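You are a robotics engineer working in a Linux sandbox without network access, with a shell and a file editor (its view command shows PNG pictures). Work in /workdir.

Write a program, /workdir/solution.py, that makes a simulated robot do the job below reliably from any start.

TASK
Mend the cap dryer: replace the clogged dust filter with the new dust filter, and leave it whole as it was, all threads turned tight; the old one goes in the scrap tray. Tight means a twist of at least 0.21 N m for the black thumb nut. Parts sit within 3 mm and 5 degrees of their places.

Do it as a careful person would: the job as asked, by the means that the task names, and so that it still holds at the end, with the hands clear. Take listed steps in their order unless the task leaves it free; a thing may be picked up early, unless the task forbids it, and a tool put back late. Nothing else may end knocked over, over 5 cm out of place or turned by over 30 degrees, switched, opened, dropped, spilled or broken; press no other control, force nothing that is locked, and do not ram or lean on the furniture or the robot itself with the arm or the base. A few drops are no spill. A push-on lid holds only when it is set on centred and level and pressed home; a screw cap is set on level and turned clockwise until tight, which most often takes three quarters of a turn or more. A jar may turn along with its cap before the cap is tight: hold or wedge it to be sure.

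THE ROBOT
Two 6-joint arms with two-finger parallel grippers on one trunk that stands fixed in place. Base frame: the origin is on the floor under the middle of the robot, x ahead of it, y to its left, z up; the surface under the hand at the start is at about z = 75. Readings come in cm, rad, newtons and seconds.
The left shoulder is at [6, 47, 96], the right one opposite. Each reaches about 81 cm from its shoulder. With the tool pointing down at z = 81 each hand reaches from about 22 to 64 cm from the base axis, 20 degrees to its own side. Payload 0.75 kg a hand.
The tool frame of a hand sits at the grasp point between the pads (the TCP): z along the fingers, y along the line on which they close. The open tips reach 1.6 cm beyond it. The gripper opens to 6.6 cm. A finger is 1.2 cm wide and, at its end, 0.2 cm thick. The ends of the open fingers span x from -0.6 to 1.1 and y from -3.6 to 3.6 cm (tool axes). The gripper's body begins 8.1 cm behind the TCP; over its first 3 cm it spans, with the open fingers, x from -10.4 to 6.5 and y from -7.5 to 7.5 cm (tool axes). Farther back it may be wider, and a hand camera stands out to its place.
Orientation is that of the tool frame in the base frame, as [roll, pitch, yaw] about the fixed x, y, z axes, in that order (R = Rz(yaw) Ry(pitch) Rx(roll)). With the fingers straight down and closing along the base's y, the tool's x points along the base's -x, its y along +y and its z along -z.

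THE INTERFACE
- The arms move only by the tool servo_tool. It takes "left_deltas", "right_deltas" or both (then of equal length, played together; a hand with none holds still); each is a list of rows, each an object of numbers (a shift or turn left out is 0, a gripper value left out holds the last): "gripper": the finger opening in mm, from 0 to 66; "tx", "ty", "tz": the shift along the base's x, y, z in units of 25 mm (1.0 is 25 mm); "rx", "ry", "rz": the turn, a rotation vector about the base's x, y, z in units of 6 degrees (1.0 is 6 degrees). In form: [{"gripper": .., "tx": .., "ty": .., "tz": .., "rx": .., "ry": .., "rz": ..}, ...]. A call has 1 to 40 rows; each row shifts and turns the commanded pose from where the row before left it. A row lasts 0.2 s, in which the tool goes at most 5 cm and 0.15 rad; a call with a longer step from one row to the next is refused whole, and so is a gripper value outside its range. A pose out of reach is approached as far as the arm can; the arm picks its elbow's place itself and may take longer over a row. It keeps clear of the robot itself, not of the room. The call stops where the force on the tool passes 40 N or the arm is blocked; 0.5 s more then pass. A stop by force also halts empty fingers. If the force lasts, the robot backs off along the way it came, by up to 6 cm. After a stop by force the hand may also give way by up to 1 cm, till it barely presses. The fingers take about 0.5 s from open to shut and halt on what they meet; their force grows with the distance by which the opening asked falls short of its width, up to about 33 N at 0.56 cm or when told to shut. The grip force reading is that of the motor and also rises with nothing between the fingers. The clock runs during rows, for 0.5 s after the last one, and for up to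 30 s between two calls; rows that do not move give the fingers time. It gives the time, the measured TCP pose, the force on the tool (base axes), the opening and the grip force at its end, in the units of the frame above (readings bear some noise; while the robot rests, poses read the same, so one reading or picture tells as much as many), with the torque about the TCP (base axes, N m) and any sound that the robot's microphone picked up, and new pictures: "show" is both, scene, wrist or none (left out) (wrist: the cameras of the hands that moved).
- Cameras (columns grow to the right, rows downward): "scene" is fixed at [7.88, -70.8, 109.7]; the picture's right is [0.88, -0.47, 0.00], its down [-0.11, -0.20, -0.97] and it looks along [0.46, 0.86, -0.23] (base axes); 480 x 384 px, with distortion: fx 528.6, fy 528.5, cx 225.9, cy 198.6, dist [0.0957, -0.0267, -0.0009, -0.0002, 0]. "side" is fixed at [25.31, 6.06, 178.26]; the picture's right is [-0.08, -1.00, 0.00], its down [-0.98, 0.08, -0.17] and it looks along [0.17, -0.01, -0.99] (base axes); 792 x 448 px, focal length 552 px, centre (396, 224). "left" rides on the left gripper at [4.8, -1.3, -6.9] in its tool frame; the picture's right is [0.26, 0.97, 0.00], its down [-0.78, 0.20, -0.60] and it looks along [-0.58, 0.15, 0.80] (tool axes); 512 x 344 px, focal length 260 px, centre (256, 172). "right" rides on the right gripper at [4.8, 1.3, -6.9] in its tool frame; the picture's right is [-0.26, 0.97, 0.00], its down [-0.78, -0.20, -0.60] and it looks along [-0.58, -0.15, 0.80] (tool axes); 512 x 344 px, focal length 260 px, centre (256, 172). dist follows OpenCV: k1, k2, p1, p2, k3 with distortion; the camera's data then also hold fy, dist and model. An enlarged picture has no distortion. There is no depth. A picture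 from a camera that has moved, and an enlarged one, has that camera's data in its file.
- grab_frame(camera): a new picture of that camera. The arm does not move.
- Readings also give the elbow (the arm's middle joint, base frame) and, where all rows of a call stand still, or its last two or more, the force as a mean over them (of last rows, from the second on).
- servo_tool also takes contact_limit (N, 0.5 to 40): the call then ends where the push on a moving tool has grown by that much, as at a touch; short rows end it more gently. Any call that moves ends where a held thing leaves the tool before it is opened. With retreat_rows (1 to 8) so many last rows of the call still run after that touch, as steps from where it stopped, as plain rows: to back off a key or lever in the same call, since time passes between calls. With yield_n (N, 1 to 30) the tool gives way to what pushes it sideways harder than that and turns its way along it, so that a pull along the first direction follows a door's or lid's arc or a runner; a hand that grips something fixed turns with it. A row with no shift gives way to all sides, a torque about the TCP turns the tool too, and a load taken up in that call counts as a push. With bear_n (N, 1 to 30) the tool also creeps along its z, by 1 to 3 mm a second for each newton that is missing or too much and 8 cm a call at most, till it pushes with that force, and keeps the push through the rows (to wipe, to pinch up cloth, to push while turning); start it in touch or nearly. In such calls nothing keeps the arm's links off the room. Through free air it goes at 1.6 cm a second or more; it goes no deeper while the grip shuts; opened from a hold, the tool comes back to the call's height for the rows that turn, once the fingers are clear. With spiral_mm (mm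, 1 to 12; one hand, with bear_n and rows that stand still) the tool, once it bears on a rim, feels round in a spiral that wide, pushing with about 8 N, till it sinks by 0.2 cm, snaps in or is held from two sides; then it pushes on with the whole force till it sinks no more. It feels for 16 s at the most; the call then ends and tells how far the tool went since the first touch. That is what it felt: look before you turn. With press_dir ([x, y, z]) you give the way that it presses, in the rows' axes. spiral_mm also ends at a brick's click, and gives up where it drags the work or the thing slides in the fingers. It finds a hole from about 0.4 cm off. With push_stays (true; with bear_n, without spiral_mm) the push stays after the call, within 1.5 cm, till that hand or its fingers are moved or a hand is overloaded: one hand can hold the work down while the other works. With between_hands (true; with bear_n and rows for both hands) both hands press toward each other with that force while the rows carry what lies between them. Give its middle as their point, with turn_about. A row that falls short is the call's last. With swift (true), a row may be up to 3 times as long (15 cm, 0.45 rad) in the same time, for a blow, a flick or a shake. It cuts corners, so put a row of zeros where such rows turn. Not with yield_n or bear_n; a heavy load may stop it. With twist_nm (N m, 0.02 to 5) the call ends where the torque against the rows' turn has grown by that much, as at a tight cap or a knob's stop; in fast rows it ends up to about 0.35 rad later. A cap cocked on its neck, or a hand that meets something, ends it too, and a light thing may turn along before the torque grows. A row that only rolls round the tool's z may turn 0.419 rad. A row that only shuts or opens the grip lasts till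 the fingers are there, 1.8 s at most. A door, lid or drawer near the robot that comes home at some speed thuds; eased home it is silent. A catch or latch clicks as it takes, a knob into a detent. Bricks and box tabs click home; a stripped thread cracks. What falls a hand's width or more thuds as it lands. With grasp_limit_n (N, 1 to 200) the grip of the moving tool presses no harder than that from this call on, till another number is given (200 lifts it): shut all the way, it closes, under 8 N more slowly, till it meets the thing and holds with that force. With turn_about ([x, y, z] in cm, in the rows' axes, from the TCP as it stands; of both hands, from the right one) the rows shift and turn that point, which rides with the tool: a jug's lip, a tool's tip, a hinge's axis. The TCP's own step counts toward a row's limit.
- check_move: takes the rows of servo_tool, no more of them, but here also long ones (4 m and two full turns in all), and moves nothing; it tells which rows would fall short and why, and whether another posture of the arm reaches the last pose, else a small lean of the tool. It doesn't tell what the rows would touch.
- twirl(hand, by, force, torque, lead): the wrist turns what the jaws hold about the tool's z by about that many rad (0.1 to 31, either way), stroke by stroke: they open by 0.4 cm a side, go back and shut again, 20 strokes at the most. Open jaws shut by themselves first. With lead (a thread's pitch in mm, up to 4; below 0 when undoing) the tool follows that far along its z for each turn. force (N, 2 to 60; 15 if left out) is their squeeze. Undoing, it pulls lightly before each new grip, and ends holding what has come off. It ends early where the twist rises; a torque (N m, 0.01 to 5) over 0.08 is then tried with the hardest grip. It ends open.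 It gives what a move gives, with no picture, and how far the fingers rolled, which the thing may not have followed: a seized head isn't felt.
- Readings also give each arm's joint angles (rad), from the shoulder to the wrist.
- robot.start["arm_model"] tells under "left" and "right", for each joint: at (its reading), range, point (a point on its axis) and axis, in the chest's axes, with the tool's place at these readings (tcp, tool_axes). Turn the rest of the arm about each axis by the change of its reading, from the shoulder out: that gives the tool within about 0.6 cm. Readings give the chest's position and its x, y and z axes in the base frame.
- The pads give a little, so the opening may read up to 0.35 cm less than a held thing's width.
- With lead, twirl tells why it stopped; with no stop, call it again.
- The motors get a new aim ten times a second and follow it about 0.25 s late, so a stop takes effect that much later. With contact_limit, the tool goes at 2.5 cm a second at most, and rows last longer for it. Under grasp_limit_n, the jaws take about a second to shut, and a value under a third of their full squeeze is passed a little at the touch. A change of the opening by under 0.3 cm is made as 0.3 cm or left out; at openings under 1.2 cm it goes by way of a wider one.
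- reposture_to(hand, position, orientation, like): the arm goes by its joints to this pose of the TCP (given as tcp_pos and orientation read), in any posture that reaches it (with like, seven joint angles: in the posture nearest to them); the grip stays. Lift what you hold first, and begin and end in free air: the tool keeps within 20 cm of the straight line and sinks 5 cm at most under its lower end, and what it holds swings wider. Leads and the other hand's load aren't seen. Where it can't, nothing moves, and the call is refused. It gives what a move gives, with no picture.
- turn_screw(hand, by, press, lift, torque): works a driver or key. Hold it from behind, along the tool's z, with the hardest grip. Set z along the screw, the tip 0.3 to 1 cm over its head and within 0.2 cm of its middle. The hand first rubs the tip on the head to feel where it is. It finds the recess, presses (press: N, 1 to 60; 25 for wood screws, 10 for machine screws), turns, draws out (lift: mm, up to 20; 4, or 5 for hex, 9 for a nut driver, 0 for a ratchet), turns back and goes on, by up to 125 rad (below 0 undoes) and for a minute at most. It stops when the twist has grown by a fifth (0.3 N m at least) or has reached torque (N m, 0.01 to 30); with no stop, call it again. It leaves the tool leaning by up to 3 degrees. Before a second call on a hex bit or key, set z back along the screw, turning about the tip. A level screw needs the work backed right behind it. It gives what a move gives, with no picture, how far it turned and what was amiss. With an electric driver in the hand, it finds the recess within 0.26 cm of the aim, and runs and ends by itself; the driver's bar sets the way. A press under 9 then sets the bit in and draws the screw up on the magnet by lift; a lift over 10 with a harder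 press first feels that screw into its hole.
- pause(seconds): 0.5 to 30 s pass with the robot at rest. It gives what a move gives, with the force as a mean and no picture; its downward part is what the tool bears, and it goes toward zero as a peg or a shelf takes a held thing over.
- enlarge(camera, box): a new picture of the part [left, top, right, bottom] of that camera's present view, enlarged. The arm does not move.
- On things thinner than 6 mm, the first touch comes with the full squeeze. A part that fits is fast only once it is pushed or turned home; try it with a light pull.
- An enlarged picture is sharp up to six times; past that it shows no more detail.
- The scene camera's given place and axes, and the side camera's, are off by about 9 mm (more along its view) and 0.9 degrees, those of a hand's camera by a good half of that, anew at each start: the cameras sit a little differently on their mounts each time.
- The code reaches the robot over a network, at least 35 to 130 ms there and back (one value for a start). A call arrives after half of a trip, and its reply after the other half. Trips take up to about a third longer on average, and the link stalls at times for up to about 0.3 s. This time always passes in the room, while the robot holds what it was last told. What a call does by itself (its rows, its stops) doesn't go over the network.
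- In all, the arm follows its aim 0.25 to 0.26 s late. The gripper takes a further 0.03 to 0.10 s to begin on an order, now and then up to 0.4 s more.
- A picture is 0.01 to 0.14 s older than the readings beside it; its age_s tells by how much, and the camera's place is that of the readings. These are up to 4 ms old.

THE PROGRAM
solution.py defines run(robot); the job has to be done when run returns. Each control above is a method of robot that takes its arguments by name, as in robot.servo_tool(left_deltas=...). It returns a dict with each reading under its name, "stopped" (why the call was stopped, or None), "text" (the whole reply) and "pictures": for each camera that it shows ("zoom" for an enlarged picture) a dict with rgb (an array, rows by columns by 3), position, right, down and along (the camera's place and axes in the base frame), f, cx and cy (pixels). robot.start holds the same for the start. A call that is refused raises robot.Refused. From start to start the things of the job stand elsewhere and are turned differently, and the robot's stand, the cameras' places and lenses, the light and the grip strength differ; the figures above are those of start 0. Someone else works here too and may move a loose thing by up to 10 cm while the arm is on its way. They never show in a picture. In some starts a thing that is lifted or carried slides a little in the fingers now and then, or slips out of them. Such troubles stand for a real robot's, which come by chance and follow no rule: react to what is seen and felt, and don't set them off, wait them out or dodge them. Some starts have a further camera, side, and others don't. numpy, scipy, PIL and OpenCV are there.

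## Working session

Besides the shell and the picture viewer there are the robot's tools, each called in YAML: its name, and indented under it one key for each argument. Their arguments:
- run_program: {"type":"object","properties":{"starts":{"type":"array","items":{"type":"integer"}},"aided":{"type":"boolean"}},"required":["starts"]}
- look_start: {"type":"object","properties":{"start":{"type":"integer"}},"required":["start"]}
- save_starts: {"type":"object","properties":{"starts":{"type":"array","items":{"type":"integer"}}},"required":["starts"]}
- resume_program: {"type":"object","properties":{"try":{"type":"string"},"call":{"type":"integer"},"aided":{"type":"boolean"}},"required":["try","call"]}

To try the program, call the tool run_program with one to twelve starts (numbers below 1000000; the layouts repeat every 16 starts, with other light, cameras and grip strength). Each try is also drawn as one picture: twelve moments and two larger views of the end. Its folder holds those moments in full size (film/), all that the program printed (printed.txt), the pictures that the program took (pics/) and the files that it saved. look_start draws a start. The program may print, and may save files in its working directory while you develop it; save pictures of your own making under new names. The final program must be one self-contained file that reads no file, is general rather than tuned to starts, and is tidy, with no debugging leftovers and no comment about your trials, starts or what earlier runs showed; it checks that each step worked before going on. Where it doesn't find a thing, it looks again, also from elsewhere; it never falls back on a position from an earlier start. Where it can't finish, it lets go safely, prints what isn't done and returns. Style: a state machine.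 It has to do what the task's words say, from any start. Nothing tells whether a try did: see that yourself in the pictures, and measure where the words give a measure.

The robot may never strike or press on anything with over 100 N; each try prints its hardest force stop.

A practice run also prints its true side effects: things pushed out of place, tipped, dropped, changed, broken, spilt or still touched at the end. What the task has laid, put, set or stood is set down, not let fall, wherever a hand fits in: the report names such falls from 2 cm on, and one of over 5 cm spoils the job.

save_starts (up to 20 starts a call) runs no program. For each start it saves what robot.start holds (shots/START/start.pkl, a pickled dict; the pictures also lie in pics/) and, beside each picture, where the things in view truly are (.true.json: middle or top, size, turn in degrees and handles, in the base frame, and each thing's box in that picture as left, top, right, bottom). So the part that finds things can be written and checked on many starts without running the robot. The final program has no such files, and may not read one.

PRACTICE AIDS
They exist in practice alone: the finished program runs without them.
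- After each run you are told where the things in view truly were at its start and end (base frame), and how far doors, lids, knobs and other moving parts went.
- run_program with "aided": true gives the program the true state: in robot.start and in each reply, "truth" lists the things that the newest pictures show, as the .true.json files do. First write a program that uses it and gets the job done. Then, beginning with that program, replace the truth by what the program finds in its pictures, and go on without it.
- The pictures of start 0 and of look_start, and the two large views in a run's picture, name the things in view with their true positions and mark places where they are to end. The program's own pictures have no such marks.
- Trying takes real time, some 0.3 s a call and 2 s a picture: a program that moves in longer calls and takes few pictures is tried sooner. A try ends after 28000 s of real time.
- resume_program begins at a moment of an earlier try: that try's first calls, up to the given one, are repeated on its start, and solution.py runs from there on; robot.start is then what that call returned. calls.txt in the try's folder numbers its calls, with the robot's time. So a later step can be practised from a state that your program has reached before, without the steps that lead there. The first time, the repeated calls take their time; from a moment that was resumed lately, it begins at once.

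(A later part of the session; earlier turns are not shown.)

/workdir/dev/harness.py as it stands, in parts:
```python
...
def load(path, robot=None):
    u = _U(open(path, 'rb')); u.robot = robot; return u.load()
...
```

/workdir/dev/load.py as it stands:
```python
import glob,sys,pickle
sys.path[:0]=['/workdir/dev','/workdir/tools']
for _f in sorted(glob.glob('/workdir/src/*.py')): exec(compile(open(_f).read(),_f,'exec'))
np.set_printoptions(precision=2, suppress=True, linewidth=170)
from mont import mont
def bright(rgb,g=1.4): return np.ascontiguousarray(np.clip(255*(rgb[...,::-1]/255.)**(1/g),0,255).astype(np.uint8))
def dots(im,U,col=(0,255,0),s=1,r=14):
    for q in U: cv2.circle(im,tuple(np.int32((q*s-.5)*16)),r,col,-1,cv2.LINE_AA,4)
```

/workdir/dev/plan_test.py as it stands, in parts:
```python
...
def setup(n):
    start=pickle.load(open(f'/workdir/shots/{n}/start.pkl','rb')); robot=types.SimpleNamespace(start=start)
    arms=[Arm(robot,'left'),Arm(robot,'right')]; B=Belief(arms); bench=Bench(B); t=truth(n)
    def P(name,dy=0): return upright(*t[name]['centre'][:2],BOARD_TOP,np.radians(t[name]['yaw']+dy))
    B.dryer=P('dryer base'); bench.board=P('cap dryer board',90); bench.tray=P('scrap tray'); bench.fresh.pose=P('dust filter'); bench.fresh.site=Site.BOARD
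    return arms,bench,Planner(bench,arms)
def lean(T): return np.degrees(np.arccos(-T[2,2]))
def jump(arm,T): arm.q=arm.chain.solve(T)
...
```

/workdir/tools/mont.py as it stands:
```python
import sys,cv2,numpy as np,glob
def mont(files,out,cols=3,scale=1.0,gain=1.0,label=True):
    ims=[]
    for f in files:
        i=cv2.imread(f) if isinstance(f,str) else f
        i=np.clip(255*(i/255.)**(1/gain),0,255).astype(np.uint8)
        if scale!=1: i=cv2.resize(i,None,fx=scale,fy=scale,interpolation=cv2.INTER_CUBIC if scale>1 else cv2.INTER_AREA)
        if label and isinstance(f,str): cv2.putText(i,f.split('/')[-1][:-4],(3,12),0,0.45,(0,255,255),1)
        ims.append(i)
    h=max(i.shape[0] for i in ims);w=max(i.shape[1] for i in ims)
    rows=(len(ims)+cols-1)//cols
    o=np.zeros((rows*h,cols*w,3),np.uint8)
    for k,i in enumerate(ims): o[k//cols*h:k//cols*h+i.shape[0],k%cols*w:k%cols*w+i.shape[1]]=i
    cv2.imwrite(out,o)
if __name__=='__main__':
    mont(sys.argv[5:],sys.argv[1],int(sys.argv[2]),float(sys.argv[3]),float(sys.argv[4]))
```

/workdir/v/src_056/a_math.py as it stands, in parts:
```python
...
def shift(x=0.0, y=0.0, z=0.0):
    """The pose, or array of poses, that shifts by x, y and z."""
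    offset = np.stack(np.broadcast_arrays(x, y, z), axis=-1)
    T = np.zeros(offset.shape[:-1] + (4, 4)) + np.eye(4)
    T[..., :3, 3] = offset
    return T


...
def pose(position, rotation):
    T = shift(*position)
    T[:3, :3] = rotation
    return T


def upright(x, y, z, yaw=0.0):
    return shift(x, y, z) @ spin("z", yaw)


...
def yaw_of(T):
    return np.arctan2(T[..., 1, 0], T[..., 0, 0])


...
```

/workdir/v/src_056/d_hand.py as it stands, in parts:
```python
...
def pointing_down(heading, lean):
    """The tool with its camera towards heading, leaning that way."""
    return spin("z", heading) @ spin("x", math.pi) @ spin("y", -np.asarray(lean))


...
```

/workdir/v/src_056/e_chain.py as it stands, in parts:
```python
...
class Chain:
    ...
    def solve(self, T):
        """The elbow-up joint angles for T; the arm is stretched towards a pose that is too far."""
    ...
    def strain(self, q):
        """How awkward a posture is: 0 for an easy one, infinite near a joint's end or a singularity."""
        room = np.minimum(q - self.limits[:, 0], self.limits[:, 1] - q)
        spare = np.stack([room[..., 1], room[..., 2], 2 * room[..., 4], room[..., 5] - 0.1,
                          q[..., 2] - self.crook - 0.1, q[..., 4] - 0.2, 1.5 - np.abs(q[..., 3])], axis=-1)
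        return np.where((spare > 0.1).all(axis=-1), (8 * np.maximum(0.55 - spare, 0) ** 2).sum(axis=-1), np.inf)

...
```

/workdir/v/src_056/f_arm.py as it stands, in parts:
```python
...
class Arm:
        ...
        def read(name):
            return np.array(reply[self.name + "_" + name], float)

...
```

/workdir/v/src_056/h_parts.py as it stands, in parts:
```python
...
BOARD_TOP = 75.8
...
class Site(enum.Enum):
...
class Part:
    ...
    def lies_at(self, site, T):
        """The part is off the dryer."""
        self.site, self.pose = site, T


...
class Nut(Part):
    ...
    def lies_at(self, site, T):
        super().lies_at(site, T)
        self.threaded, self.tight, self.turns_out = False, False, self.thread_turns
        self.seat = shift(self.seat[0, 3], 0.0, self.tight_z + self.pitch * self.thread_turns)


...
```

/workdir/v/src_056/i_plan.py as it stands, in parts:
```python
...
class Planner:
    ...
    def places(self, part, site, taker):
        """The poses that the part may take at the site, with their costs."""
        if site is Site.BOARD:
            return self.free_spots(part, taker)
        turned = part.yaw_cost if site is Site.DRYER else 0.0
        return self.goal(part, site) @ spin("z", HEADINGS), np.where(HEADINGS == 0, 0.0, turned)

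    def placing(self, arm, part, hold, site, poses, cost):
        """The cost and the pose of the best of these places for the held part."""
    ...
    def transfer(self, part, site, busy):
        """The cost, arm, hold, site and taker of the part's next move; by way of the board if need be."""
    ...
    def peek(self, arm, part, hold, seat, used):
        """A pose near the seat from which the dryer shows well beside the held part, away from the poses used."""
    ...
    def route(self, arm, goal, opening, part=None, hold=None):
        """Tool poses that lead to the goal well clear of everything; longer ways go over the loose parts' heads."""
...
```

```bash
cd /workdir; cat src/h_parts.py; cat src/g_belief.py
```

```text
# ---------------------------------------------------------------- the dryer's parts, and what stands round them

HEADINGS = around(24)
HALF_ROUND = around(36)[:18]   # the base and the hood look the same turned half round

PLATFORM = (17.3, 83.7)   # x and z of the front edge of the robot's own stand
BOARD_TOP = 75.8
BOARD_HALF = np.array([17.5, 32.0])
TRAY = [Box(6.25, 6.25, 0.0, 2.5)]
TRAY_FLOOR = 0.4
TILTED = 0.12   # a part that tilts more leans on something

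STUD_X = 8.2
BASE_TOP = 5.5
BASE = Box(10.5, 5.75, 0.25, BASE_TOP, 0.7)
POST = Cylinder(0.37, 5.5, 11.5, drawn="")
STUDS = {x: Cylinder(0.3, 5.5, 7.0, x, "st") for x in (-STUD_X, STUD_X)}


class Site(enum.Enum):
    DRYER, BOARD, TRAY, HAND, ASTRAY = range(5)


class Part:
    """A part that is gripped across an upright round handle, width wide, at the height grip above its foot.

    Coming down to its seat, its foot is free of the dryer down to clear and meets a pin or a hole at entry.
    On the board it takes up about the radius bulk.
    yaw_cost is that of seating it turned to another of the HEADINGS than it came with.
    """

    round, yaw_cost = True, 0.5
    turns = (0.0,)   # at which to look for it when it may have been moved
    leeway = 0.3     # how far beside its seat it may seem to sit
    drift = 0.15     # as it begins to press, the soft arm slides the part twice so far away from its shoulder
    guide = 0.0      # the height above its foot of the hole or pin that finds the seat
    threaded = False
    shifted = False  # whether it has had to make room

    def __init__(self, name, seat_x, seat_z):
        self.name, self.seat = name, shift(seat_x, 0.0, seat_z)
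        self.site, self.pose = Site.DRYER, None

    @property
    def gape(self):
        return self.width + 1.6

    def lies_at(self, site, T):
        """The part is off the dryer."""
        self.site, self.pose = site, T


class Disc(Part):
    width, entry, clear, bulk = 2.08, 11.5, 13.0, 4.5

    def __init__(self, name, seat_z, thickness, inner):
        super().__init__(name, 0.0, seat_z)
        self.grip, self.top = thickness + 0.85, thickness + 1.3
        self.hull = [Cylinder(3.585, 0.0, thickness), Cylinder(1.1, thickness, self.top, drawn="ts")]
        self.solids = self.hull + [Ring(inner, thickness), Ring(0.44, self.top)]


class Hood(Part):
    round, yaw_cost, turns = False, math.inf, wrap(HALF_ROUND, math.pi)
    width, grip, top, entry, clear, bulk = 3.45, 11.2, 13.5, 7.2, 13.0, 7.0
    hull = [Cylinder(4.17, 0.0, 7.0), Cylinder(1.8, 7.0, 12.7, drawn="sb"), Cylinder(1.55, 12.7, 13.5, drawn="t"),
            Box(9.68, 1.5, 0.0, 0.5, top_only=True)]
    solids = hull + [Ring(1.38, 13.5), Ring(0.37, 0.5, STUD_X), Ring(0.37, 0.5, -STUD_X)]


class Cage(Part):
    yaw_cost, turns, leeway = np.tile((1.5, math.inf), 12), np.radians([0, -7.5, 7.5, 15]), 0.14
    width, grip, top, entry, clear, bulk, guide = 2.01, 6.8, 7.8, 15.2, 20.3, 8.5, 4.5
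    hull = [Cylinder(7.7, 0.0, 2.5), Cylinder(6.3, 2.5, 4.6), Cylinder(4.2, 4.6, 5.95), Cylinder(1.04, 5.95, 7.75)]
    solids = [Ring(7.68, 0.6), Ring(7.23, 0.6), Cylinder(2.18, 5.5, 5.97, drawn="t"), hull[-1],
              Ribs(12, zip((7.4, 7.22, 6.67, 5.8, 4.64, 3.25, 1.69), (0.55, 1.74, 2.87, 3.88, 4.73, 5.38, 5.78)), 0.26)]


class Nut(Part):
    yaw_cost, drift = 0.0, 0.25
    width, grip, top, entry, clear, bulk = 2.5, 1.0, 1.4, 7.2, 9.5, 2.5
    hull = [Cylinder(1.37, 0.35, 1.4)]
    solids = hull + [Ring(0.33, 1.4)]
    tight_z, pitch, thread_turns = 6.0, 0.1, 6.2

    def __init__(self, name, seat_x):
        super().__init__(name, seat_x, self.tight_z)
        self.threaded = self.tight = True
        self.turns_out, self.height_error, self.wound = 0.0, 0.0, False

    @property
    def rise(self):
        """How far it stands above its tight place."""
        return self.seat[2, 3] - self.tight_z

    def seen_at(self, z):
        """Take in a measured height. Till the nut is wound, that only tells the error of the view."""
        if not self.wound:
            self.height_error = z - self.seat[2, 3]
        self.seat = shift(self.seat[0, 3], 0.0, self.tight_z + np.clip(z - self.height_error - self.tight_z, 0.0, 0.7))

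    def lies_at(self, site, T):
        super().lies_at(site, T)
        self.threaded, self.tight, self.turns_out = False, False, self.thread_turns
        self.seat = shift(self.seat[0, 3], 0.0, self.tight_z + self.pitch * self.thread_turns)


class Bench:
    """Where everything is."""

    def __init__(self, belief):
        self.belief, self.board, self.tray = belief, None, None
        self.bad_spots = []   # where a part couldn't be set down
        self.cage, self.hood = Cage("dome cage", 0.0, 13.4), Hood("air hood", 0.0, 5.5)
        self.nuts = [Nut("first thumb nut", -STUD_X), Nut("second thumb nut", STUD_X)]
        self.guard, self.charcoal = Disc("filter guard", 10.0, 0.4, 3.25), Disc("charcoal filter", 8.0, 0.7, 3.36)
        self.clogged, self.fresh = Disc("clogged dust filter", 5.5, 1.2, 3.36), Disc("new dust filter", 5.5, 1.2, 3.36)
        self.fresh.site = None
        self.parts = [self.cage, *self.nuts, self.hood, self.guard, self.charcoal, self.clogged, self.fresh]

    @property
    def dryer(self):
        return self.belief.dryer

    def pose_of(self, part):
        return self.dryer @ part.seat if part.site is Site.DRYER else part.pose

    def site_at(self, T):
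        """Where a loose part at the pose T is."""
        if T[2, 3] > BOARD_TOP + 4 or tilt_of(T) > TILTED:
            return Site.ASTRAY
        return Site.TRAY if np.abs(apply(inv(self.tray), T[:3, 3])[:2]).max() < 3.2 else Site.BOARD

    def lift_from(self, part, T, site):
        """How far the part has to rise from the pose T to be free."""
        if site is Site.DRYER or (site is Site.ASTRAY and T[2, 3] > BOARD_TOP + 4):
            return max(2.5, self.dryer[2, 3] + part.clear - T[2, 3])
        return 5.0 if site is Site.TRAY or tilt_of(T) > TILTED else 2.5

    def could_lie(self, part, T):
        """Whether the part could lie at the pose T: over the dryer, on a free place of the board or under the cage."""
        if T[2, 3] > BOARD_TOP + 4:
            return (np.abs(apply(inv(self.dryer), T[:3, 3])[:2]) < BASE.half[:2] + 1.0).all()
        if isinstance(part, Nut) and self.cage.site is Site.BOARD and 2.5 < norm((T - self.cage.pose)[:2, 3]) < 7.0:
            return True
        room = min(thing.distance(T[:3, 3] + 0.3 * UP) for thing in self.obstacles(part, tray=False))
        return room > 0.8 * part.hull[0].radius

    def standing(self, but=None):
        return [part for part in self.parts if part.site not in (None, Site.HAND) and part is not but]

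    def screens(self, but=None):
        """What may hide a thing from a camera."""
        return [Placed([BASE], self.dryer)] + [Placed(p.solids, self.pose_of(p)) for p in self.standing(but)]

    def dryer_model(self, but=None):
        """The solids by which the dryer is known in a picture, and the things that only hide it."""
        outer = [p for p in (self.cage, self.hood, *self.nuts) if p.site is Site.DRYER and p is not but]
        studs = [STUDS[nut.seat[0, 3]] for nut in self.nuts if nut.site is not Site.DRYER]
        return ([BASE, *studs] + [Placed(p.solids, p.seat) for p in outer],
                [Placed(p.solids, self.pose_of(p)) for p in self.standing() if p not in outer])

    def obstacles(self, but=None, tray=True):
        things = [Placed([BASE, POST, *STUDS.values()], self.dryer)]
        things += [Placed(part.hull, self.pose_of(part)) for part in self.standing(but)]
        return things + ([Placed(TRAY, self.tray)] if tray else [])

    def surroundings(self, points):
        """The distance from each point to the robot's platform, and to where boxes or a leaflet may stand."""
        x, y, z = np.moveaxis(apply(inv(self.board), points), -1, 0)
        return np.minimum.reduce([corner_distance(points[..., 0] - PLATFORM[0], points[..., 2] - PLATFORM[1]),
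                                  corner_distance(BOARD_HALF[1] + 2.0 - np.abs(y), z - 10.6),
                                  corner_distance(BOARD_HALF[0] + 3.5 + 0.25 * z - x, z - 26.0)])

    def room_at(self, points, but=None, tray=True):
        """The distance from each point to the nearest thing."""
        if self.board is None:
            return points[..., 2] - (BOARD_TOP + 23.0)
        return np.minimum.reduce([points[..., 2] - BOARD_TOP, self.surroundings(points)]
                                 + [thing.distance(points) for thing in self.obstacles(but, tray)])

    def margin_at(self, points):
        """How far each point lies within the board's edge."""
        return (BOARD_HALF - np.abs(apply(inv(self.board), points)[..., :2])).min(axis=-1)
# ---------------------------------------------------------------- the dryer's place and the arms' offsets

DRIFT = np.array([0.003, 0.004, 0.006, 0.007, 0.007, 0.012])   # of the joint offsets, over a long move
GOOD_VIEW = 45   # edge samples of the dryer; a view with fewer is trusted less


class Belief:
    """A Kalman filter over both arms' joint offsets and the dryer's x, y, z and yaw."""

    def __init__(self, arms):
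        self.arms, self.dryer = arms, None
        self.P = spread_of(*[0.02, 0.025, 0.04, 0.04, 0.04, 0.04] * 2, 3.0, 3.0, 0.2, 0.2)
        for arm in arms:   # the offsets turn the hand by degrees, but move its tips by millimetres only
            tool = shift(38, 10 * arm.side, 95) @ pointing_down(math.pi, 0.0)
            block, J = self.block(arm), arm.chain.jacobian(arm.chain.solve(tool))[:3]
            self.P[block, block] = inv(inv(self.P[block, block]) + J.T @ J / 0.4 ** 2)

    def block(self, arm):
        k = 6 * self.arms.index(arm)
        return slice(k, k + 6)

    def loosen(self, distance, turn):
        self.P[12:, 12:] += spread_of(distance, distance, 0, turn)

    def dragged(self, x, way):
        """The dryer's point at x has been drawn that way; its other end has trailed after it."""
        along = self.dryer[:3, 0]
        self.dryer = shift(*way) @ self.dryer @ shift(x) @ spin("z", np.cross(along, way)[2] / (2 * x)) @ shift(-x)
        self.loosen(0.3, 0.03)

    def slopes(self, arm, point):
        """How a thing at point seems to shift and turn as the arm's offsets change."""
        block = self.block(arm)
        self.P[block, block] += spread_of(*DRIFT * min(norm(arm.travel), 1.0))
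        arm.travel = np.zeros(6)
        carry = np.eye(6)
        carry[:3, 3:] = -skew(point - arm.T[:3, 3])
        H = np.zeros((6, 16))
        H[:, block] = -carry @ arm.jacobian
        return H

    def spread_at(self, arm, point):
        """How far off a thing at point may seem to this arm."""
        H = self.slopes(arm, point)
        return H @ self.P @ H.T

    def prediction(self, arm):
        H = self.slopes(arm, self.dryer[:3, 3])
        H[[0, 1, 2, 5], [12, 13, 14, 15]] = 1
        return H, H @ self.P @ H.T + spread_of(0.02, 0.02, 0.02, 0.001, 0.001, 0.001)

    def sight(self, arm, view, solids, others=(), radius=0.0, turns=(0.0,)):
        """Look for the dryer up to radius from where it is expected, and take in what the view shows."""
        S = self.prediction(arm)[1]
        fit = locate(view, solids, self.dryer, S, others)[0]
        if radius:
            loose = S + spread_of(0.5, 0.5, 0.05, 0.005, 0.005, 0.04)
            other = locate(view, solids, self.dryer, loose, others, radius, turns)[0]
            if other.holds(0.45, 40) and other.merit > 1.15 * fit.merit + 3:
                fit, jump = other, twist_between(self.dryer, other.T)
                if jump @ np.linalg.solve(S, jump) > 16:
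                    self.loosen(norm(jump[:2]), jump[5])
        return self.take_in(arm, view, solids, others, fit.T)

    def take_in(self, arm, view, solids, others, start):
        """Fit the dryer from start and update the belief. Gives how many edge samples agreed, or 0 if too few did."""
        H, S = self.prediction(arm)
        trust = np.clip(len(view.outline(Placed(solids, start), others)) / GOOD_VIEW, 0.3, 1.0) ** 2
        fit = fit_edges(view, solids, start, self.dryer, trust * S, others, (3, 2))
        if not fit.holds(0.42, 14) or fit.merit < 6:
            return 0
        change = self.P @ H.T @ np.linalg.solve(S, twist_between(self.dryer, fit.T))
        gain = trust * fit.information @ inv(trust * S @ fit.information + np.eye(6))
        self.P -= self.P @ H.T @ gain @ H @ self.P
        self.P = (self.P + self.P.T) / 2
        for each in self.arms:
            each.offsets = each.offsets + change[self.block(each)]
        self.dryer = nudged(self.dryer, np.r_[change[12:15], 0, 0, change[15]])
        arm.place_view(view)
        return fit.count
```

```bash
cd /workdir; P=runs/057_start276/pics; python3 tools/mont.py /tmp/m276.png 3 0.9 1.5 $P/639_left.png $P/644_left.png $P/647_left.png $P/652_left.png $P/659_left.png $P/662_left.png $P/668_left.png $P/674_left.png $P/680_left.png; ls $P | grep png | wc -l;  grep -c grab_frame runs/057_start276/calls.txt; cat dev/rec.py | head -120; cat dev/harness.py | head -60
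```

```text
133
129
class Rec:
    """robot wrapper that logs"""
    def __init__(s,robot):
        s.r=robot; s.start=robot.start; s.Refused=robot.Refused; s.log=[('start',{},robot.start)]; s.truth={}; s.take(robot.start); s.n=0
    def take(s,r):
        seen={}
        for t in r.get('truth',[]): seen.setdefault(t['name'],[]).append(t)
        s.truth.update(seen)
        if 't' in r: s.t=r['t']
    def __getattr__(s,name):
        def f(**kw):
            r=getattr(s.r,name)(**kw); s.n+=1; s.log.append((name,kw,r)); s.take(r); return r
        return f
    def save(s): pickle.dump(s.log,open('log.pkl','wb'))
def show(name,view,things,g=1.5):
    im=bright(view.rgb,g); s=1.5; im=cv2.resize(im,None,fx=s,fy=s,interpolation=cv2.INTER_CUBIC)
    for k,(sol,T) in enumerate(things):
        rows=visible_outline(view,sol,T,things[:k]+things[k+1:],spacing=7)
        if len(rows): dots(im,view.project(rows[:,:3])[0],[(0,255,0),(0,0,255),(255,0,255),(0,255,255)][k%4],s,12)
    cv2.imwrite(name+'.png',im)
def keep_state(rec,arms,B,extra=None):
    st=dict(n=rec.n,arms=[{k:v for k,v in a.__dict__.items() if k not in('robot','load')} for a in arms],P=B.P,D=B.dryer,extra=extra)
    for a in st['arms']: a['chain']=dict(a['chain'].__dict__)
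    pickle.dump(st,open(f'state.pkl','wb')); print('STATE at call',rec.n)
def load_state(rec,path):
    st=pickle.load(open(path,'rb')); arms=[]
    for d in st['arms']:
        a=Arm.__new__(Arm); a.__dict__.update(d); c=Chain.__new__(Chain); c.__dict__.update(d['chain']); a.chain=c; a.robot=rec; a.load=None; arms.append(a)
    B=Belief(arms); B.P=st['P']; B.dryer=st['D']; rec.n=st['n']
    return arms,B,st['extra']
def wrap_run(body):
    def run(robot):
        sys.stdout=open('log.txt','w',buffering=1)
        rec=Rec(robot)
        try: body(rec)
        except Exception:
            import traceback; traceback.print_exc(file=sys.stdout)
        rec.save()
    return run
def fmt(e): return '%s %s'%(np.round(e[:3],2),np.round(np.degrees(e[3:]),1))
# ======================= development harness =======================
import sys, pickle, time, io, os, traceback
np.set_printoptions(precision=2, suppress=True, linewidth=200)
RESUME = None; STOP = None; PATCH = None; HOOK = None
_G = globals()
class _P(pickle.Pickler):
    def persistent_id(s, o):
        if isinstance(o, _Rec): return 'robot'
        if isinstance(o, enum.Enum): return ('enum', type(o).__name__, o.name)
        if isinstance(o, type) and _G.get(o.__name__) is o: return ('class', o.__name__)
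class _U(pickle.Unpickler):
    def persistent_load(s, k): return s.robot if k == 'robot' else _G[k[1]][k[2]] if k[0] == 'enum' else _G[k[1]]
def dump(o, path):
    with open(path, 'wb') as f: _P(f).dump(o)
def load(path, robot=None):
    u = _U(open(path, 'rb')); u.robot = robot; return u.load()
class _Rec:
    def __init__(s, robot):
        s.r, s.start, s.Refused, s.n, s.t, s.truth, s.calls = robot, robot.start, robot.Refused, 0, 0.0, {}, open('rows.txt', 'w', buffering=1); s.take(robot.start)
    def take(s, r):
        seen = {}
        for t in r.get('truth', []): seen.setdefault(t['name'], []).append(t)
        s.truth.update(seen); s.t = r.get('t', s.t); s.last = r
    def __getattr__(s, name):
        def f(**kw):
            r = getattr(s.r, name)(**kw); s.n += 1; s.take(r)
            for side in ('left', 'right'):
                if side + '_deltas' in kw:
                    rows = kw[side + '_deltas']; tot = np.sum([[x[k] for k in ('tx', 'ty', 'tz', 'rx', 'ry', 'rz')] for x in rows], axis=0) * ([2.5] * 3 + [6] * 3)
                    print(s.n, '%.1f' % s.t, side[0], len(rows), tot, rows[-1].get('gripper', ''), {k: v for k, v in kw.items() if 'deltas' not in k} or '', '|', r[side + '_tcp_pos'], 'F', r[side + '_contact_force'], 'M', r[side + '_moment'], 'w', r[side + '_gripper_width'], 'q', r[side + '_joint angles'], r['stopped'] or '', file=s.calls)
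            extra = [l for l in r['text'].split('\n') if 'sound' in l.lower()]
            if r['stopped'] or extra: print('    ! call', s.n, r['stopped'], extra)
            if 'bear_n' in kw: print('    bear', kw['bear_n'], kw.get('spiral_mm'), r['text'].split('\n')[0][:260])
            return r
        return f
def fmt(e): return '%s %s' % (np.round(e[:3], 2), np.round(np.degrees(e[3:]), 1))
def bright(rgb, g=1.4): return np.ascontiguousarray(np.clip(255 * (rgb[..., ::-1] / 255.) ** (1 / g), 0, 255).astype(np.uint8))
def overlay(view, things, text=''):
    s = 1.5; im = cv2.resize(bright(view.rgb, 1.5), None, fx=s, fy=s, interpolation=cv2.INTER_CUBIC)
    for k, t in enumerate(things):
        rows = view.outline(t, things[:k] + things[k + 1:])
        for q in view.project(rows[::2, :3])[0]: cv2.circle(im, tuple(np.int32((q * s - .5) * 16)), 14, [(0, 255, 0), (0, 0, 255), (255, 0, 255), (0, 255, 255)][k % 4], -1, cv2.LINE_AA, 4)
    cv2.putText(im, text, (5, 505), 0, .7, (0, 255, 255), 2); return im
def scene_things(job):
    b = job.bench; things = []
    if b.dryer is not None: things.append(Placed([BASE], b.dryer))
    if job.steps and job.part.site is Site.HAND: things.append(Placed(job.part.solids, job.arm.T @ job.hold))
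    if b.dryer is not None: things += [Placed(p.solids, b.pose_of(p)) for p in b.standing()]
    if b.tray is not None: things.append(Placed(TRAY, b.tray))
    return things
def _instrument(job, rec):
    pend = []
    def flush():
        while pend:
            n, v, tag = pend.pop()
            cv2.imwrite('o%04d.jpg' % n, overlay(v, scene_things(job), '%d %s' % (n, tag)), [1, 85])
    look, play = Arm.look, Arm.play
    def look2(a):
        v = look(a); pend.append((rec.n, v, job.state.name)); dump((v, job), 'v%04d.pkl' % rec.n) if KEEP_VIEWS else None; return v
    def play2(a, *args, **kw): flush(); return play(a, *args, **kw)
```

View /tmp/m276.png

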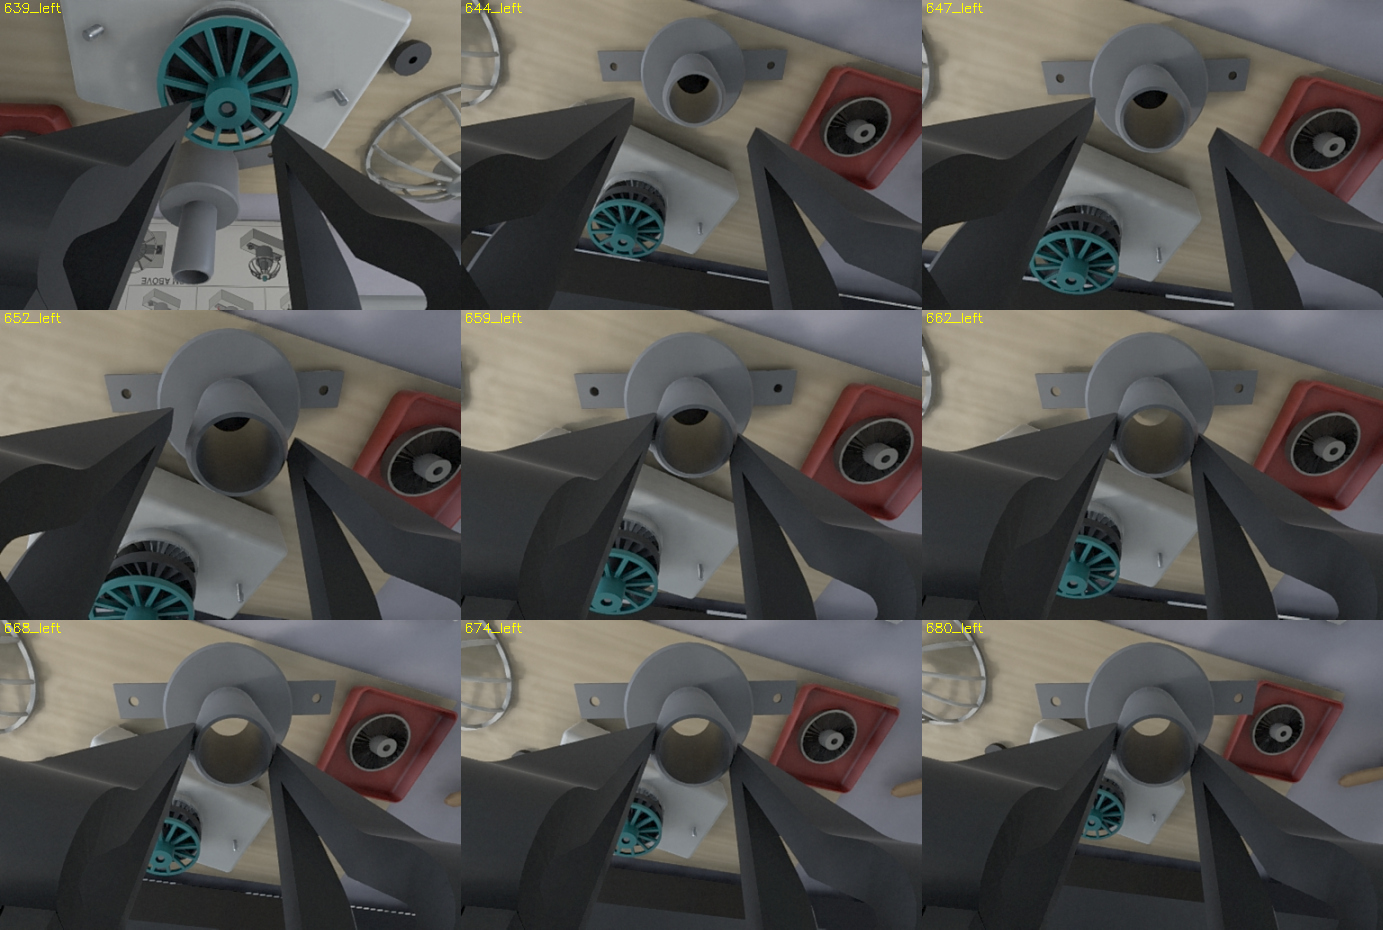

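```bash
cd /workdir; cat dev/plan_test.py | head -70; sed -n 60,140p dev/harness.py; cat runs/057_start276/pics/659_left.json; ls shots | head -30
```

```text
exec(open('/workdir/dev/load.py').read())
import json,time,types
def truth(n):
    seen={}
    for f in glob.glob(f'/workdir/shots/{n}/pics/*.true.json'):
        for t in json.load(open(f))['things']: seen[t['name']]=t
    return seen
def setup(n):
    start=pickle.load(open(f'/workdir/shots/{n}/start.pkl','rb')); robot=types.SimpleNamespace(start=start)
    arms=[Arm(robot,'left'),Arm(robot,'right')]; B=Belief(arms); bench=Bench(B); t=truth(n)
    def P(name,dy=0): return upright(*t[name]['centre'][:2],BOARD_TOP,np.radians(t[name]['yaw']+dy))
    B.dryer=P('dryer base'); bench.board=P('cap dryer board',90); bench.tray=P('scrap tray'); bench.fresh.pose=P('dust filter'); bench.fresh.site=Site.BOARD
    return arms,bench,Planner(bench,arms)
def lean(T): return np.degrees(np.arccos(-T[2,2]))
def jump(arm,T): arm.q=arm.chain.solve(T)
def draw(bench,name):
    im=np.full((500,800,3),255,np.uint8)
    def px(p): return np.int32(np.c_[400-8*p[:,1],650-8*p[:,0]])
    for sol,T in [([Box(*BOARD_HALF,-.8,0)],bench.board),(TRAY,bench.tray),([BASE],bench.dryer)]+[(p.hull,bench.pose_of(p)) for p in bench.standing()]:
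        for s in sol:
            for u in px(apply(T,s.skin())): cv2.circle(im,tuple(map(int,u)),1,(0,0,0),-1)
    cv2.putText(im,name,(10,30),0,1,(0,0,255),2); cv2.imwrite(f'/workdir/v/plan_{name}.png',im)
def test(n,verbose=True):
    arms,b,pl=setup(n); busy=None; out=[]
    for a in arms: jump(a,shift(28,42*a.side,110)@pointing_down(np.pi,0))
    steps=[(b.cage,Site.BOARD),(b.nuts[0],Site.BOARD),(b.nuts[1],Site.BOARD),(b.hood,Site.BOARD),(b.guard,Site.BOARD),(b.charcoal,Site.BOARD),(b.clogged,Site.TRAY)]+[(p,Site.DRYER) for p in (b.fresh,b.charcoal,b.guard,b.hood,*b.nuts,b.cage)]
    def strokes(part):
        arm,T=pl.strokes(part,busy); sweep=.8; T=b.pose_of(part)@T; q=arm.chain.solve(T)
        w=pl.route(arm,pl.above(arm,T,3,3.8),3.8); jump(arm,pl.above(arm,T,3,3.8))
        print('   strokes',arm.name,'lean %.0f side %.0f sweep %.2f strain %.2f room %.2f way %d'%(lean(T),np.degrees(np.arcsin(T[2,1])),sweep,arm.chain.strain(q),pl.arm_room(arm,q),len(w)),q); return arm
    shifted=[]
    while steps:
        part,site=steps[0]
        if isinstance(part,Nut) and site is Site.BOARD and part.threaded: busy=strokes(part); part.comes_off(); part.threaded=False
        while True:
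            t0=time.time()
            way=pl.transfer(part,site,busy)
            if not np.isfinite(way[0]) or (way[0]>CROWDED and b.cage.site is Site.BOARD and part is not b.cage and not b.cage.shifted):
                way=None
                w=[p for p in b.standing(part) if p.site is Site.BOARD and not p.shifted]
                if not w: raise Trouble('no way '+part.name)
                p=max(w,key=lambda p:p.bulk); p.site=Site.ASTRAY; p.shifted=True; steps.insert(0,(p,Site.BOARD)); print('  MAKE ROOM for',part.name); break
            c0,arm,hold,target,taker=way; busy=arm
            T=b.pose_of(part)@inv(hold); rise=part.clear-part.seat[2,3] if part.site is Site.DRYER else 2.5
            w0=pl.route(arm,pl.above(arm,T,part.top-part.grip+4.5,part.gape),part.gape); jump(arm,shift(z=rise)@T); s0=arm.chain.strain(arm.q); r0=pl.arm_room(arm,arm.chain.solve(T),but=part)
            part.site=Site.HAND
            c,P=pl.placing(arm,part,hold,target,*pl.places(part,target,taker)); G=P@inv(hold); extra=''
            if target is Site.DRYER:
                pk=pl.peek(arm,part,hold,P); over=shift(z=part.clear-part.seat[2,3])@G
                extra='peek %s blur %s over %s'%((pk-over)[:3,3],np.array(pl.blur(arm,part,pk,hold)),np.array(pl.blur(arm,part,over,hold)))
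            else: pk=over=shift(z=4 if target is Site.TRAY else 2.5)@G
            w1=pl.route(arm,pk,part.width,part,hold); jump(arm,over)
            print(' %-19s %-5s -> %-5s lean %2.0f strain %.1f %.1f room %.1f %.1f cost %.1f at %s ways %d %d top %.0f %.1fs %s'%(part.name,arm.name,target.name,lean(T),s0,arm.chain.strain(arm.q),r0,pl.arm_room(arm,arm.chain.solve(G)),c,P[:2,3].round(0),len(w0),len(w1),max((W@hold)[2,3] for W in w1)-BOARD_TOP,time.time()-t0,extra))
            part.site=target; part.pose=P
            if target is site: steps.pop(0); break
        if way is None: continue
        if isinstance(part,Nut) and site is Site.DRYER: busy=strokes(part); part.wound=True; part.seen_at(6.0)
        if part is b.clogged: draw(b,str(n))
if __name__=='__main__':
    for n in map(int,sys.argv[1:]):
        print('LAYOUT',n)
        try: test(n)
        except Trouble as e: print('  !!!!',e)
    def play2(a, *args, **kw): flush(); return play(a, *args, **kw)
    Arm.look, Arm.play = look2, play2
    loc, take, last = locate, Belief.take_in, {}
    fe = fit_edges
    def fe2(*a, **k): last['fit'] = f = fe(*a, **k); return f
    def loc2(views, solids, guess, *a, **k):
        t = time.process_time(); fits = loc(views, solids, guess, *a, **k); f = fits[0]
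        if 'try_tilts' not in (sys._getframe(2).f_code.co_name,) and sys._getframe(1).f_code.co_name != 'sight' and not (QUIET and f.share > 0.6):
            print('    %d %s %.2f/%d' % (rec.n, sys._getframe(1).f_code.co_name, f.share, f.count), fmt(twist_between(guess, f.T)), 'at', f.T[:3, 3], 'tilt %.1f' % np.degrees(tilt_of(f.T)), '%.1fs' % (time.process_time() - t))
        return fits
    def take2(b, arm, *a):
        D, T = b.dryer, arm.T; ok = take(b, arm, *a); f = last['fit']
        if not (QUIET and f.share > 0.6): print('    %d sight %s %.2f/%d' % (rec.n, 'ok' if ok else 'FAILED', f.share, f.count), 'tool rel', fmt(twist_between(inv(D) @ T, inv(b.dryer) @ arm.T)), 'dryer', b.dryer[:3, 3], '%.1f' % np.degrees(yaw_of(b.dryer)), 'off', np.degrees(arm.offsets).round(1))
        return ok
    _G['fit_edges'], _G['locate'], Belief.take_in = fe2, loc2, take2
    fm = fit_mount
    def fm2(shots, nominal):
        f = fm(shots, nominal); print('    mount %.2f' % f.share, fmt(twist_between(nominal, f.T))); return f
    _G['fit_mount'] = fm2
    pd = Arm.press_down
    def pd2(a, *args, **kw):
        T, t = a.T, rec.t; pd(a, *args, **kw); H = a.T @ job.hold
        print('    pressed', fmt(twist_between(T, a.T)), 'part in dryer', (inv(job.bench.dryer) @ H)[:3, 3], 'F', a.force, '%.1fs' % (rec.t - t))
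    Arm.press_down = pd2
    sr = Arm.steer
    def sr2(a, T, point, *args):
        m = lambda: twist_between(a.T @ shift(*point), T @ shift(*point)); m0, n0 = m(), rec.n; sr(a, T, point, *args); print('    steer', fmt(m0), '->', fmt(m()), rec.n - n0)
    Arm.steer = sr2
    wr = Job.wrench
    def wr2(j, *a):
        r = wr(j, *a); print('    wrench', a, np.array(r)); return r
    Job.wrench = wr2
    wi = Job.wind
    def wi2(j, *a, **k):
        r = wi(j, *a, **k); nut = j.part; mid = j.stroke_pose(); ax = np.array([unit(mid[:3, 0] * (1, 1, 0)), unit(mid[:3, 1] * (1, 1, 0)), UP])
        tr = min(rec.truth.get('black thumb nut', [dict(centre=[0, 0, 0], yaw=0)]), key=lambda x: norm(np.array(x['centre']) - j.bench.pose_of(nut)[:3, 3]))
        print('    wind', np.array(a), k or '', 'out %.2f rise %.2f' % (nut.turns_out, nut.rise), 'nut-axis', last.get('found'), last.get('set'), 'droop %.2f' % j.droop, 't %.0f' % rec.t, *((tr['centre'], tr['yaw']) if rec.truth else ()), '' if r else 'STOPPED'); return r
    Job.wind = wi2
    dh = Job.dryer_hangs
    def dh2(j):
        QUIET.append(1); l = _G['locate']; fits = []
        def l3(*a, **k): r = loc(*a, **k); fits.append(r[0]); return r
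        _G['locate'] = l3
        try: r = dh(j)
        finally: QUIET.pop(); _G['locate'] = l
        D, nut = j.bench.dryer, j.part
        print('    %d hangs' % rec.n, r, 'rise %.2f' % (j.arm.T @ j.hold - D @ nut.seat)[2, 3], ['%.2f/%d d=%.2f' % (f.share, f.count, ((f.T - D) @ nut.seat)[2, 3]) for f in fits], 'Fz', j.arm.force[2]); return r
    Job.dryer_hangs = dh2
    def rel(j):
        mid = j.stroke_pose(); ax = np.array([unit(mid[:3, 0] * (1, 1, 0)), unit(mid[:3, 1] * (1, 1, 0)), UP])
        return ax @ (j.bench.pose_of(j.part)[:3, 3] + STROKE_HEIGHT * UP - apply(j.arm.T, (0, 0, PADS[2])))
    sn, cn = Job.see_nut, Job.centre_on_nut
    def sn2(j):
        QUIET.append(1)
        try: sn(j)
        except Trouble: print('    see_nut failed', last['fit'].share); raise
        finally: QUIET.pop()
        last['found'] = rel(j)
    def cn2(j, *a):
        r = cn(j, *a); last['set'] = rel(j); return r
    Job.see_nut, Job.centre_on_nut = sn2, cn2
    st = Planner.strokes
    def st2(p, *a):
        r = st(p, *a); print('    strokes', r[0].name, 'lean %.0f' % np.degrees(np.arccos(-r[1][2, 2]))); return r
    Planner.strokes = st2
    ho = Job.hood_offset
    def ho2(j, v):
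        r = ho(j, v); print('    hood offset', j.bench.dryer[:2, :2] @ r, '%.2f/%d' % (last['fit'].share, last['fit'].count)); return r
    Job.hood_offset = ho2
    def wrapped(state):
        f = getattr(Job, state.name.lower())
        def g(j):
            if sys._getframe(1).f_code.co_name != 'run': return f(j)
            flush(); dump(j, 's%04d.pkl' % rec.n) if not os.path.exists('s%04d.pkl' % rec.n) else None
            info = ''
            if state is State.APPROACH: info = '%s -> %s lean %.0f' % (j.arm.name, j.site.name, np.degrees(np.arccos(-j.hold[2, 2])))
            if state is State.RECOVER or state is State.GIVE_UP: info = '!!!!!! ' + j.last_trouble
            if state is State.CHOOSE and j.steps:
                nm = j.part.name.replace('new ', '').replace('first', 'black').replace('second', 'black')
                info = [(t['centre'], t['yaw'], t['tilt']) for k in (nm, 'dryer base') for t in rec.truth.get(k, [])] or ''
            print('%d t=%.0f real=%.0f %s %s' % (rec.n, rec.t, time.time() - rec.t0, state.name, j.part.name if j.steps else ''), info)
{"position": [51.1, 8.96, 98.5], "right": [0.2205, -0.9751, 0.0226], "down": [-0.8862, -0.1906, 0.4223], "along": [-0.4075, -0.1131, -0.9061], "f": 260.2, "cx": 256.0, "cy": 172.0, "age_s": 0.049}0
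1
10
11
12
13
14
15
2
3
4
5
6
7
8
9
```

save_starts:
  starts: [276]

```text
shots/276: start.pkl, pics/000_scene.true.json, pics/000_right.true.json, pics/000_left.true.json, pics/000_side.true.json
```

```bash
cd /workdir; cat dev/load.py; cat src/d_hand.py; sed -n 140,190p dev/harness.py
```

```text
import glob,sys,pickle
sys.path[:0]=['/workdir/dev','/workdir/tools']
for _f in sorted(glob.glob('/workdir/src/*.py')): exec(compile(open(_f).read(),_f,'exec'))
np.set_printoptions(precision=2, suppress=True, linewidth=170)
from mont import mont
def bright(rgb,g=1.4): return np.ascontiguousarray(np.clip(255*(rgb[...,::-1]/255.)**(1/g),0,255).astype(np.uint8))
def dots(im,U,col=(0,255,0),s=1,r=14):
    for q in U: cv2.circle(im,tuple(np.int32((q*s-.5)*16)),r,col,-1,cv2.LINE_AA,4)
# ---------------------------------------------------------------- the gripper

TIP_FRAME = shift(0.27, 0.0, 1.5) @ spin("y", 0.062)   # between the finger tips, in the tool frame
PADS = apply(TIP_FRAME, (0.0, 0.0, -0.4))              # where the pads bear


def pointing_down(heading, lean):
    """The tool with its camera towards heading, leaning that way."""
    return spin("z", heading) @ spin("x", math.pi) @ spin("y", -np.asarray(lean))


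def finger_edges(opening):
    """Samples of the three straight edges of each finger that stand against the background."""
    rows, y = [], opening / 2
    for s in (-1, 1):
        inner, outer = np.array([-0.273, s * 0.089, -1]), np.array([0.273, s * 0.423, -1])
        near, far = np.array([0.497, s * (y + 0.222), 0]), np.array([-0.497, s * y, 0])
        rows += [line_samples((-0.42, s * y, 0), (0.42, s * y, 0), (0, -0.3 * s, 1), 0.1),
                 line_samples(far + 0.15 * inner, far + 3.3 * inner, (-1, -0.3 * s, 0), 0.15),
                 line_samples(near + 0.15 * outer, near + 3.3 * outer, (1, 0.5 * s, 0), 0.15)]
    return carried(TIP_FRAME, stack(rows))


def finger_screen(T, opening):
    """What the fingers hide from their camera."""
    solids, y = [], opening / 2
    for s in (-1, 1):
        solids.append(Convex([(0, 0, 1, 0), (0, 0, -1, 5.2), (1, 0, 0.273, 0.5), (-1, 0, 0.273, 0.5),
                              (0, -s, -0.089, -y), (0, s, 0.423, y + 0.23)]))
        solids.append(Convex([(0, 0, 1, -4.9), (0, 0, -1, 9), (1, 0, 0, 2.6), (-1, 0, 0, 2.4),
                              (1, 0, 1, -3.1), (0, -s, 0, -y - 0.4), (0, s, 0, y + 2.4)]))
    return Placed(solids, T @ TIP_FRAME)


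def finger_points(opening):
    """Points along the fingers' corners, in the tool frame."""
    h, sx, sy, outer = grid((0, 0.7, 1.5, 2.5, 4, 5.5, 7.5), (-1, 1), (-1, 1), (0, 1)).T
    y = opening / 2 + np.where(outer, np.minimum(0.23 + 0.423 * h, 2.4), 0.089 * h)
    return apply(TIP_FRAME, np.c_[sx * (0.5 + 0.273 * h), sy * y, -h])


def body_points(side):
    """Points on the gripper's rail, motor and camera, in the tool frame."""
    boxes = [Box(2.5, 7.5, -11.5, -8.1), Box(3.95, 2.4, -14.0, -8.3, x=-6.45),
             Box(2.1, 1.25, -10.0, -6.3, x=4.6, y=-1.45 * side)]
    return np.vstack([box.skin() for box in boxes])


def nominal_mount(side):
    along = unit(np.array([-0.577, side * 0.153, 0.802]))
    right = unit(np.cross(along, UP))
    return pose((4.77, -side * 1.26, -7.0), np.c_[right, np.cross(along, right), along])


def fit_mount(shots, nominal):
    """The camera's pose in the tool frame, fitted to the fingers in (picture, opening) pairs."""
    views = [(View(picture, nominal), finger_edges(opening)) for picture, opening in shots]
    moves = grid(*[span(-1.44, 1.44, 0.12)] * 3)
    score = -0.02 * (moves ** 2).sum(axis=1)
    for view, rows in views:
        rows, light = rows[::2], np.log(view.tones[..., 0])
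        normals = view.normals(rows)[1]
        pixels = view.project(rows[None, :, :3] - moves[:, None])[0]
        contrast = view.sample(pixels + 3 * normals, light) - view.sample(pixels - 3 * normals, light)
        score += np.clip(contrast, -0.3, 0.3).mean(axis=1)
    fit, weight = Fit(shift(*moves[score.argmax()]) @ nominal), inv(spread_of(0.5, 0.5, 0.5, 0.006, 0.006, 0.006))
    for reach in (8, 5, 3, 2, 2):
        measures = []
        for view, rows in views:
            view.T = fit.T
            rows = rows[view.shows(rows[:, :3])]
            pixels, normals = view.normals(rows)
            measures.append((-view.slopes(rows[:, :3], normals, view.eye),
                             *view.nearest_edges(pixels, normals, reach, brighter_outside=True)))
        fit = fit_step(measures, reach, twist_between(fit.T, nominal), weight, fit.T)
    return fit
            print('%d t=%.0f real=%.0f %s %s' % (rec.n, rec.t, time.time() - rec.t0, state.name, j.part.name if j.steps else ''), info)
            if HOOK: HOOK(j, rec)
            if STOP and STOP(j): return State.END
            return f(j)
        setattr(Job, state.name.lower(), g)
    for state in State:
        if state is not State.END: wrapped(state)
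    return flush
KEEP_VIEWS = True; QUIET = []
def run(robot):
    out = sys.stdout; sys.stdout = open('log.txt', 'w', buffering=1); rec = _Rec(robot); rec.t0 = time.time()
    try:
        if RESUME:
            job = load(RESUME, rec); rec.n = int(RESUME[-8:-4])
            for a in job.arms: a.take_readings(robot.start) if a.name + '_tcp_pos' in robot.start else None
        else: job = Job(rec)
        flush = _instrument(job, rec)
        if PATCH: PATCH(job, rec)
        job.run(); flush()
    except Exception: traceback.print_exc(file=sys.stdout)
    sys.stdout = out
    lines = open('log.txt').read().split('\n')
    print('\n'.join([l[:200] for l in lines if '!!!' in l or 'wrench' in l][:30] + [l[:300] for l in lines[-3:]]))
```

```bash
cd /workdir; cat > dev/t276.py <<'E'
exec(open('/workdir/dev/plan_test.py').read().split("if __name__")[0])
def state(dx=0,dy=0):
    arms,b,pl=setup(276)
    b.belief.dryer=upright(34+dx,10.9+dy,BOARD_TOP,np.radians(-103))
    def put(p,x,y,a): p.lies_at(Site.BOARD,upright(x,y,BOARD_TOP,np.radians(a)))
    put(b.hood,48.8,14.4,105); put(b.cage,44.7,35.2,-151); put(b.nuts[0],34.8,26.5,0); put(b.nuts[1],23.2,20.2,0)
    b.clogged.site,b.clogged.pose=Site.TRAY,upright(47.1,-11.5,76.2); b.fresh.site=Site.DRYER
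    return arms,b,pl
def tool(arm,n):
    j=json.load(open('/workdir/runs/057_start276/pics/%d_left.json'%n))
    C=pose(j['position'],np.c_[j['right'],j['down'],j['along']]); C[:3,:3]=Rotation.from_matrix(C[:3,:3]).as_matrix()
    return C@inv(arm.mount)
if __name__=='__main__':
  for yaw in (105,-75):
    arms,b,pl=state(); arm=arms[0]; b.hood.pose=upright(48.8,14.4,BOARD_TOP,np.radians(yaw))
    jump(arm,tool(arm,639)); jump(arms[1],shift(28,-42,110)@pointing_down(np.pi,0))
    c,a,hold,site,taker=pl.transfer(b.hood,Site.DRYER,arm)
    G=b.hood.pose@inv(hold)
    print('yaw',yaw,'plan',c,a.name,site,'lean',lean(G),'heading',np.degrees(yaw_of(G)),'q',a.chain.solve(G),'seen lean',lean(tool(arm,652)),np.degrees(yaw_of(tool(arm,652))), G[:3,3], tool(arm,652)[:3,3])
    hold=inv(tool(arm,652))@b.hood.pose
    b.hood.site=Site.HAND
    for n in (659,662,668,674,680):
        jump(arm,tool(arm,n))
        c,P=pl.placing(arm,b.hood,hold,Site.DRYER,*pl.places(b.hood,Site.DRYER,arm))
        pk=pl.peek(arm,b.hood,hold,P,[]); over=shift(z=b.hood.clear-5.5)@P@inv(hold)
        print(n,'q',arm.q,'cost',c,'goal q',arm.chain.solve(pk),'peek',(pk-over)[:3,3],'strain',arm.chain.strain(arm.chain.solve(pk)))
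        try: print('   way',len(pl.route(arm,pk,b.hood.width,b.hood,hold)))
        except Trouble as e: print('  ',e)
  print(arm.chain.limits, arm.chain.shoulder)
E
python3 dev/t276.py
```

```text
yaw 105 plan 2.054041338402977 left Site.DRYER lean 10.00000000000005 heading 1.2581790166483029e-14 q [ 0.7   0.62  1.27 -0.12  1.12 -2.4 ] seen lean 12.039420343805414 -2.1576102894606124 [48.37 14.4  88.04] [48.01  8.06 88.67]
659 q [ 0.81  0.75  0.94 -0.17  1.33 -2.34] cost 1.824638108576221 goal q [0.89 0.45 1.06 0.1  1.82 0.38] peek [-4.95 -4.95  1.  ] strain 0.0
   way 3
662 q [ 0.81  0.75  0.9  -0.16  1.37 -2.35] cost 1.824638108576221 goal q [0.89 0.45 1.06 0.1  1.82 0.38] peek [-4.95 -4.95  1.  ] strain 0.0
   way 3
668 q [ 0.81  0.74  0.78 -0.16  1.48 -2.37] cost 1.824638108576221 goal q [0.89 0.45 1.06 0.1  1.82 0.38] peek [-4.95 -4.95  1.  ] strain 0.0
   way 3
674 q [ 0.81  0.77  0.64 -0.16  1.59 -2.39] cost 1.824638108576221 goal q [0.89 0.45 1.06 0.1  1.82 0.38] peek [-4.95 -4.95  1.  ] strain 0.0
   way 3
680 q [ 0.81  0.86  0.39 -0.16  1.76 -2.41] cost 1.824638108576221 goal q [0.89 0.45 1.06 0.1  1.82 0.38] peek [-4.95 -4.95  1.  ] strain 0.0
   way 3
yaw -75 plan 2.2651671368317405 left Site.DRYER lean 10.00000000000005 heading 14.999999999999998 q [ 0.71  0.65  1.22 -0.16  1.18 -2.12] seen lean 12.039420343805414 -2.1576102894606124 [48.38 14.29 88.04] [48.01  8.06 88.67]
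659 q [ 0.81  0.75  0.94 -0.17  1.33 -2.34] cost 2.005066975064647 goal q [ 1.02  0.27  1.34 -0.12  1.36 -2.63] peek [2.47 2.47 1.  ] strain 0.4189721339367886
   way 3
662 q [ 0.81  0.75  0.9  -0.16  1.37 -2.35] cost 2.005066975064647 goal q [ 1.02  0.27  1.34 -0.12  1.36 -2.63] peek [2.47 2.47 1.  ] strain 0.4189721339367886
   way 3
668 q [ 0.81  0.74  0.78 -0.16  1.48 -2.37] cost 2.005066975064647 goal q [ 1.02  0.27  1.34 -0.12  1.36 -2.63] peek [2.47 2.47 1.  ] strain 0.4189721339367886
   way 3
674 q [ 0.81  0.77  0.64 -0.16  1.59 -2.39] cost 2.005066975064647 goal q [ 1.02  0.27  1.34 -0.12  1.36 -2.63] peek [2.47 2.47 1.  ] strain 0.4189721339367886
   way 3
680 q [ 0.81  0.86  0.39 -0.16  1.76 -2.41] cost 2.005066975064647 goal q [ 1.02  0.27  1.34 -0.12  1.36 -2.63] peek [2.47 2.47 1.  ] strain 0.4189721339367886
   way 3
[[-3.05  3.05]
 [-1.82  1.22]
 [ 0.03  3.11]
 [-3.05  3.05]
 [-1.83  2.2 ]
 [-3.05  3.05]] [ 6.   47.01 96.  ]
```

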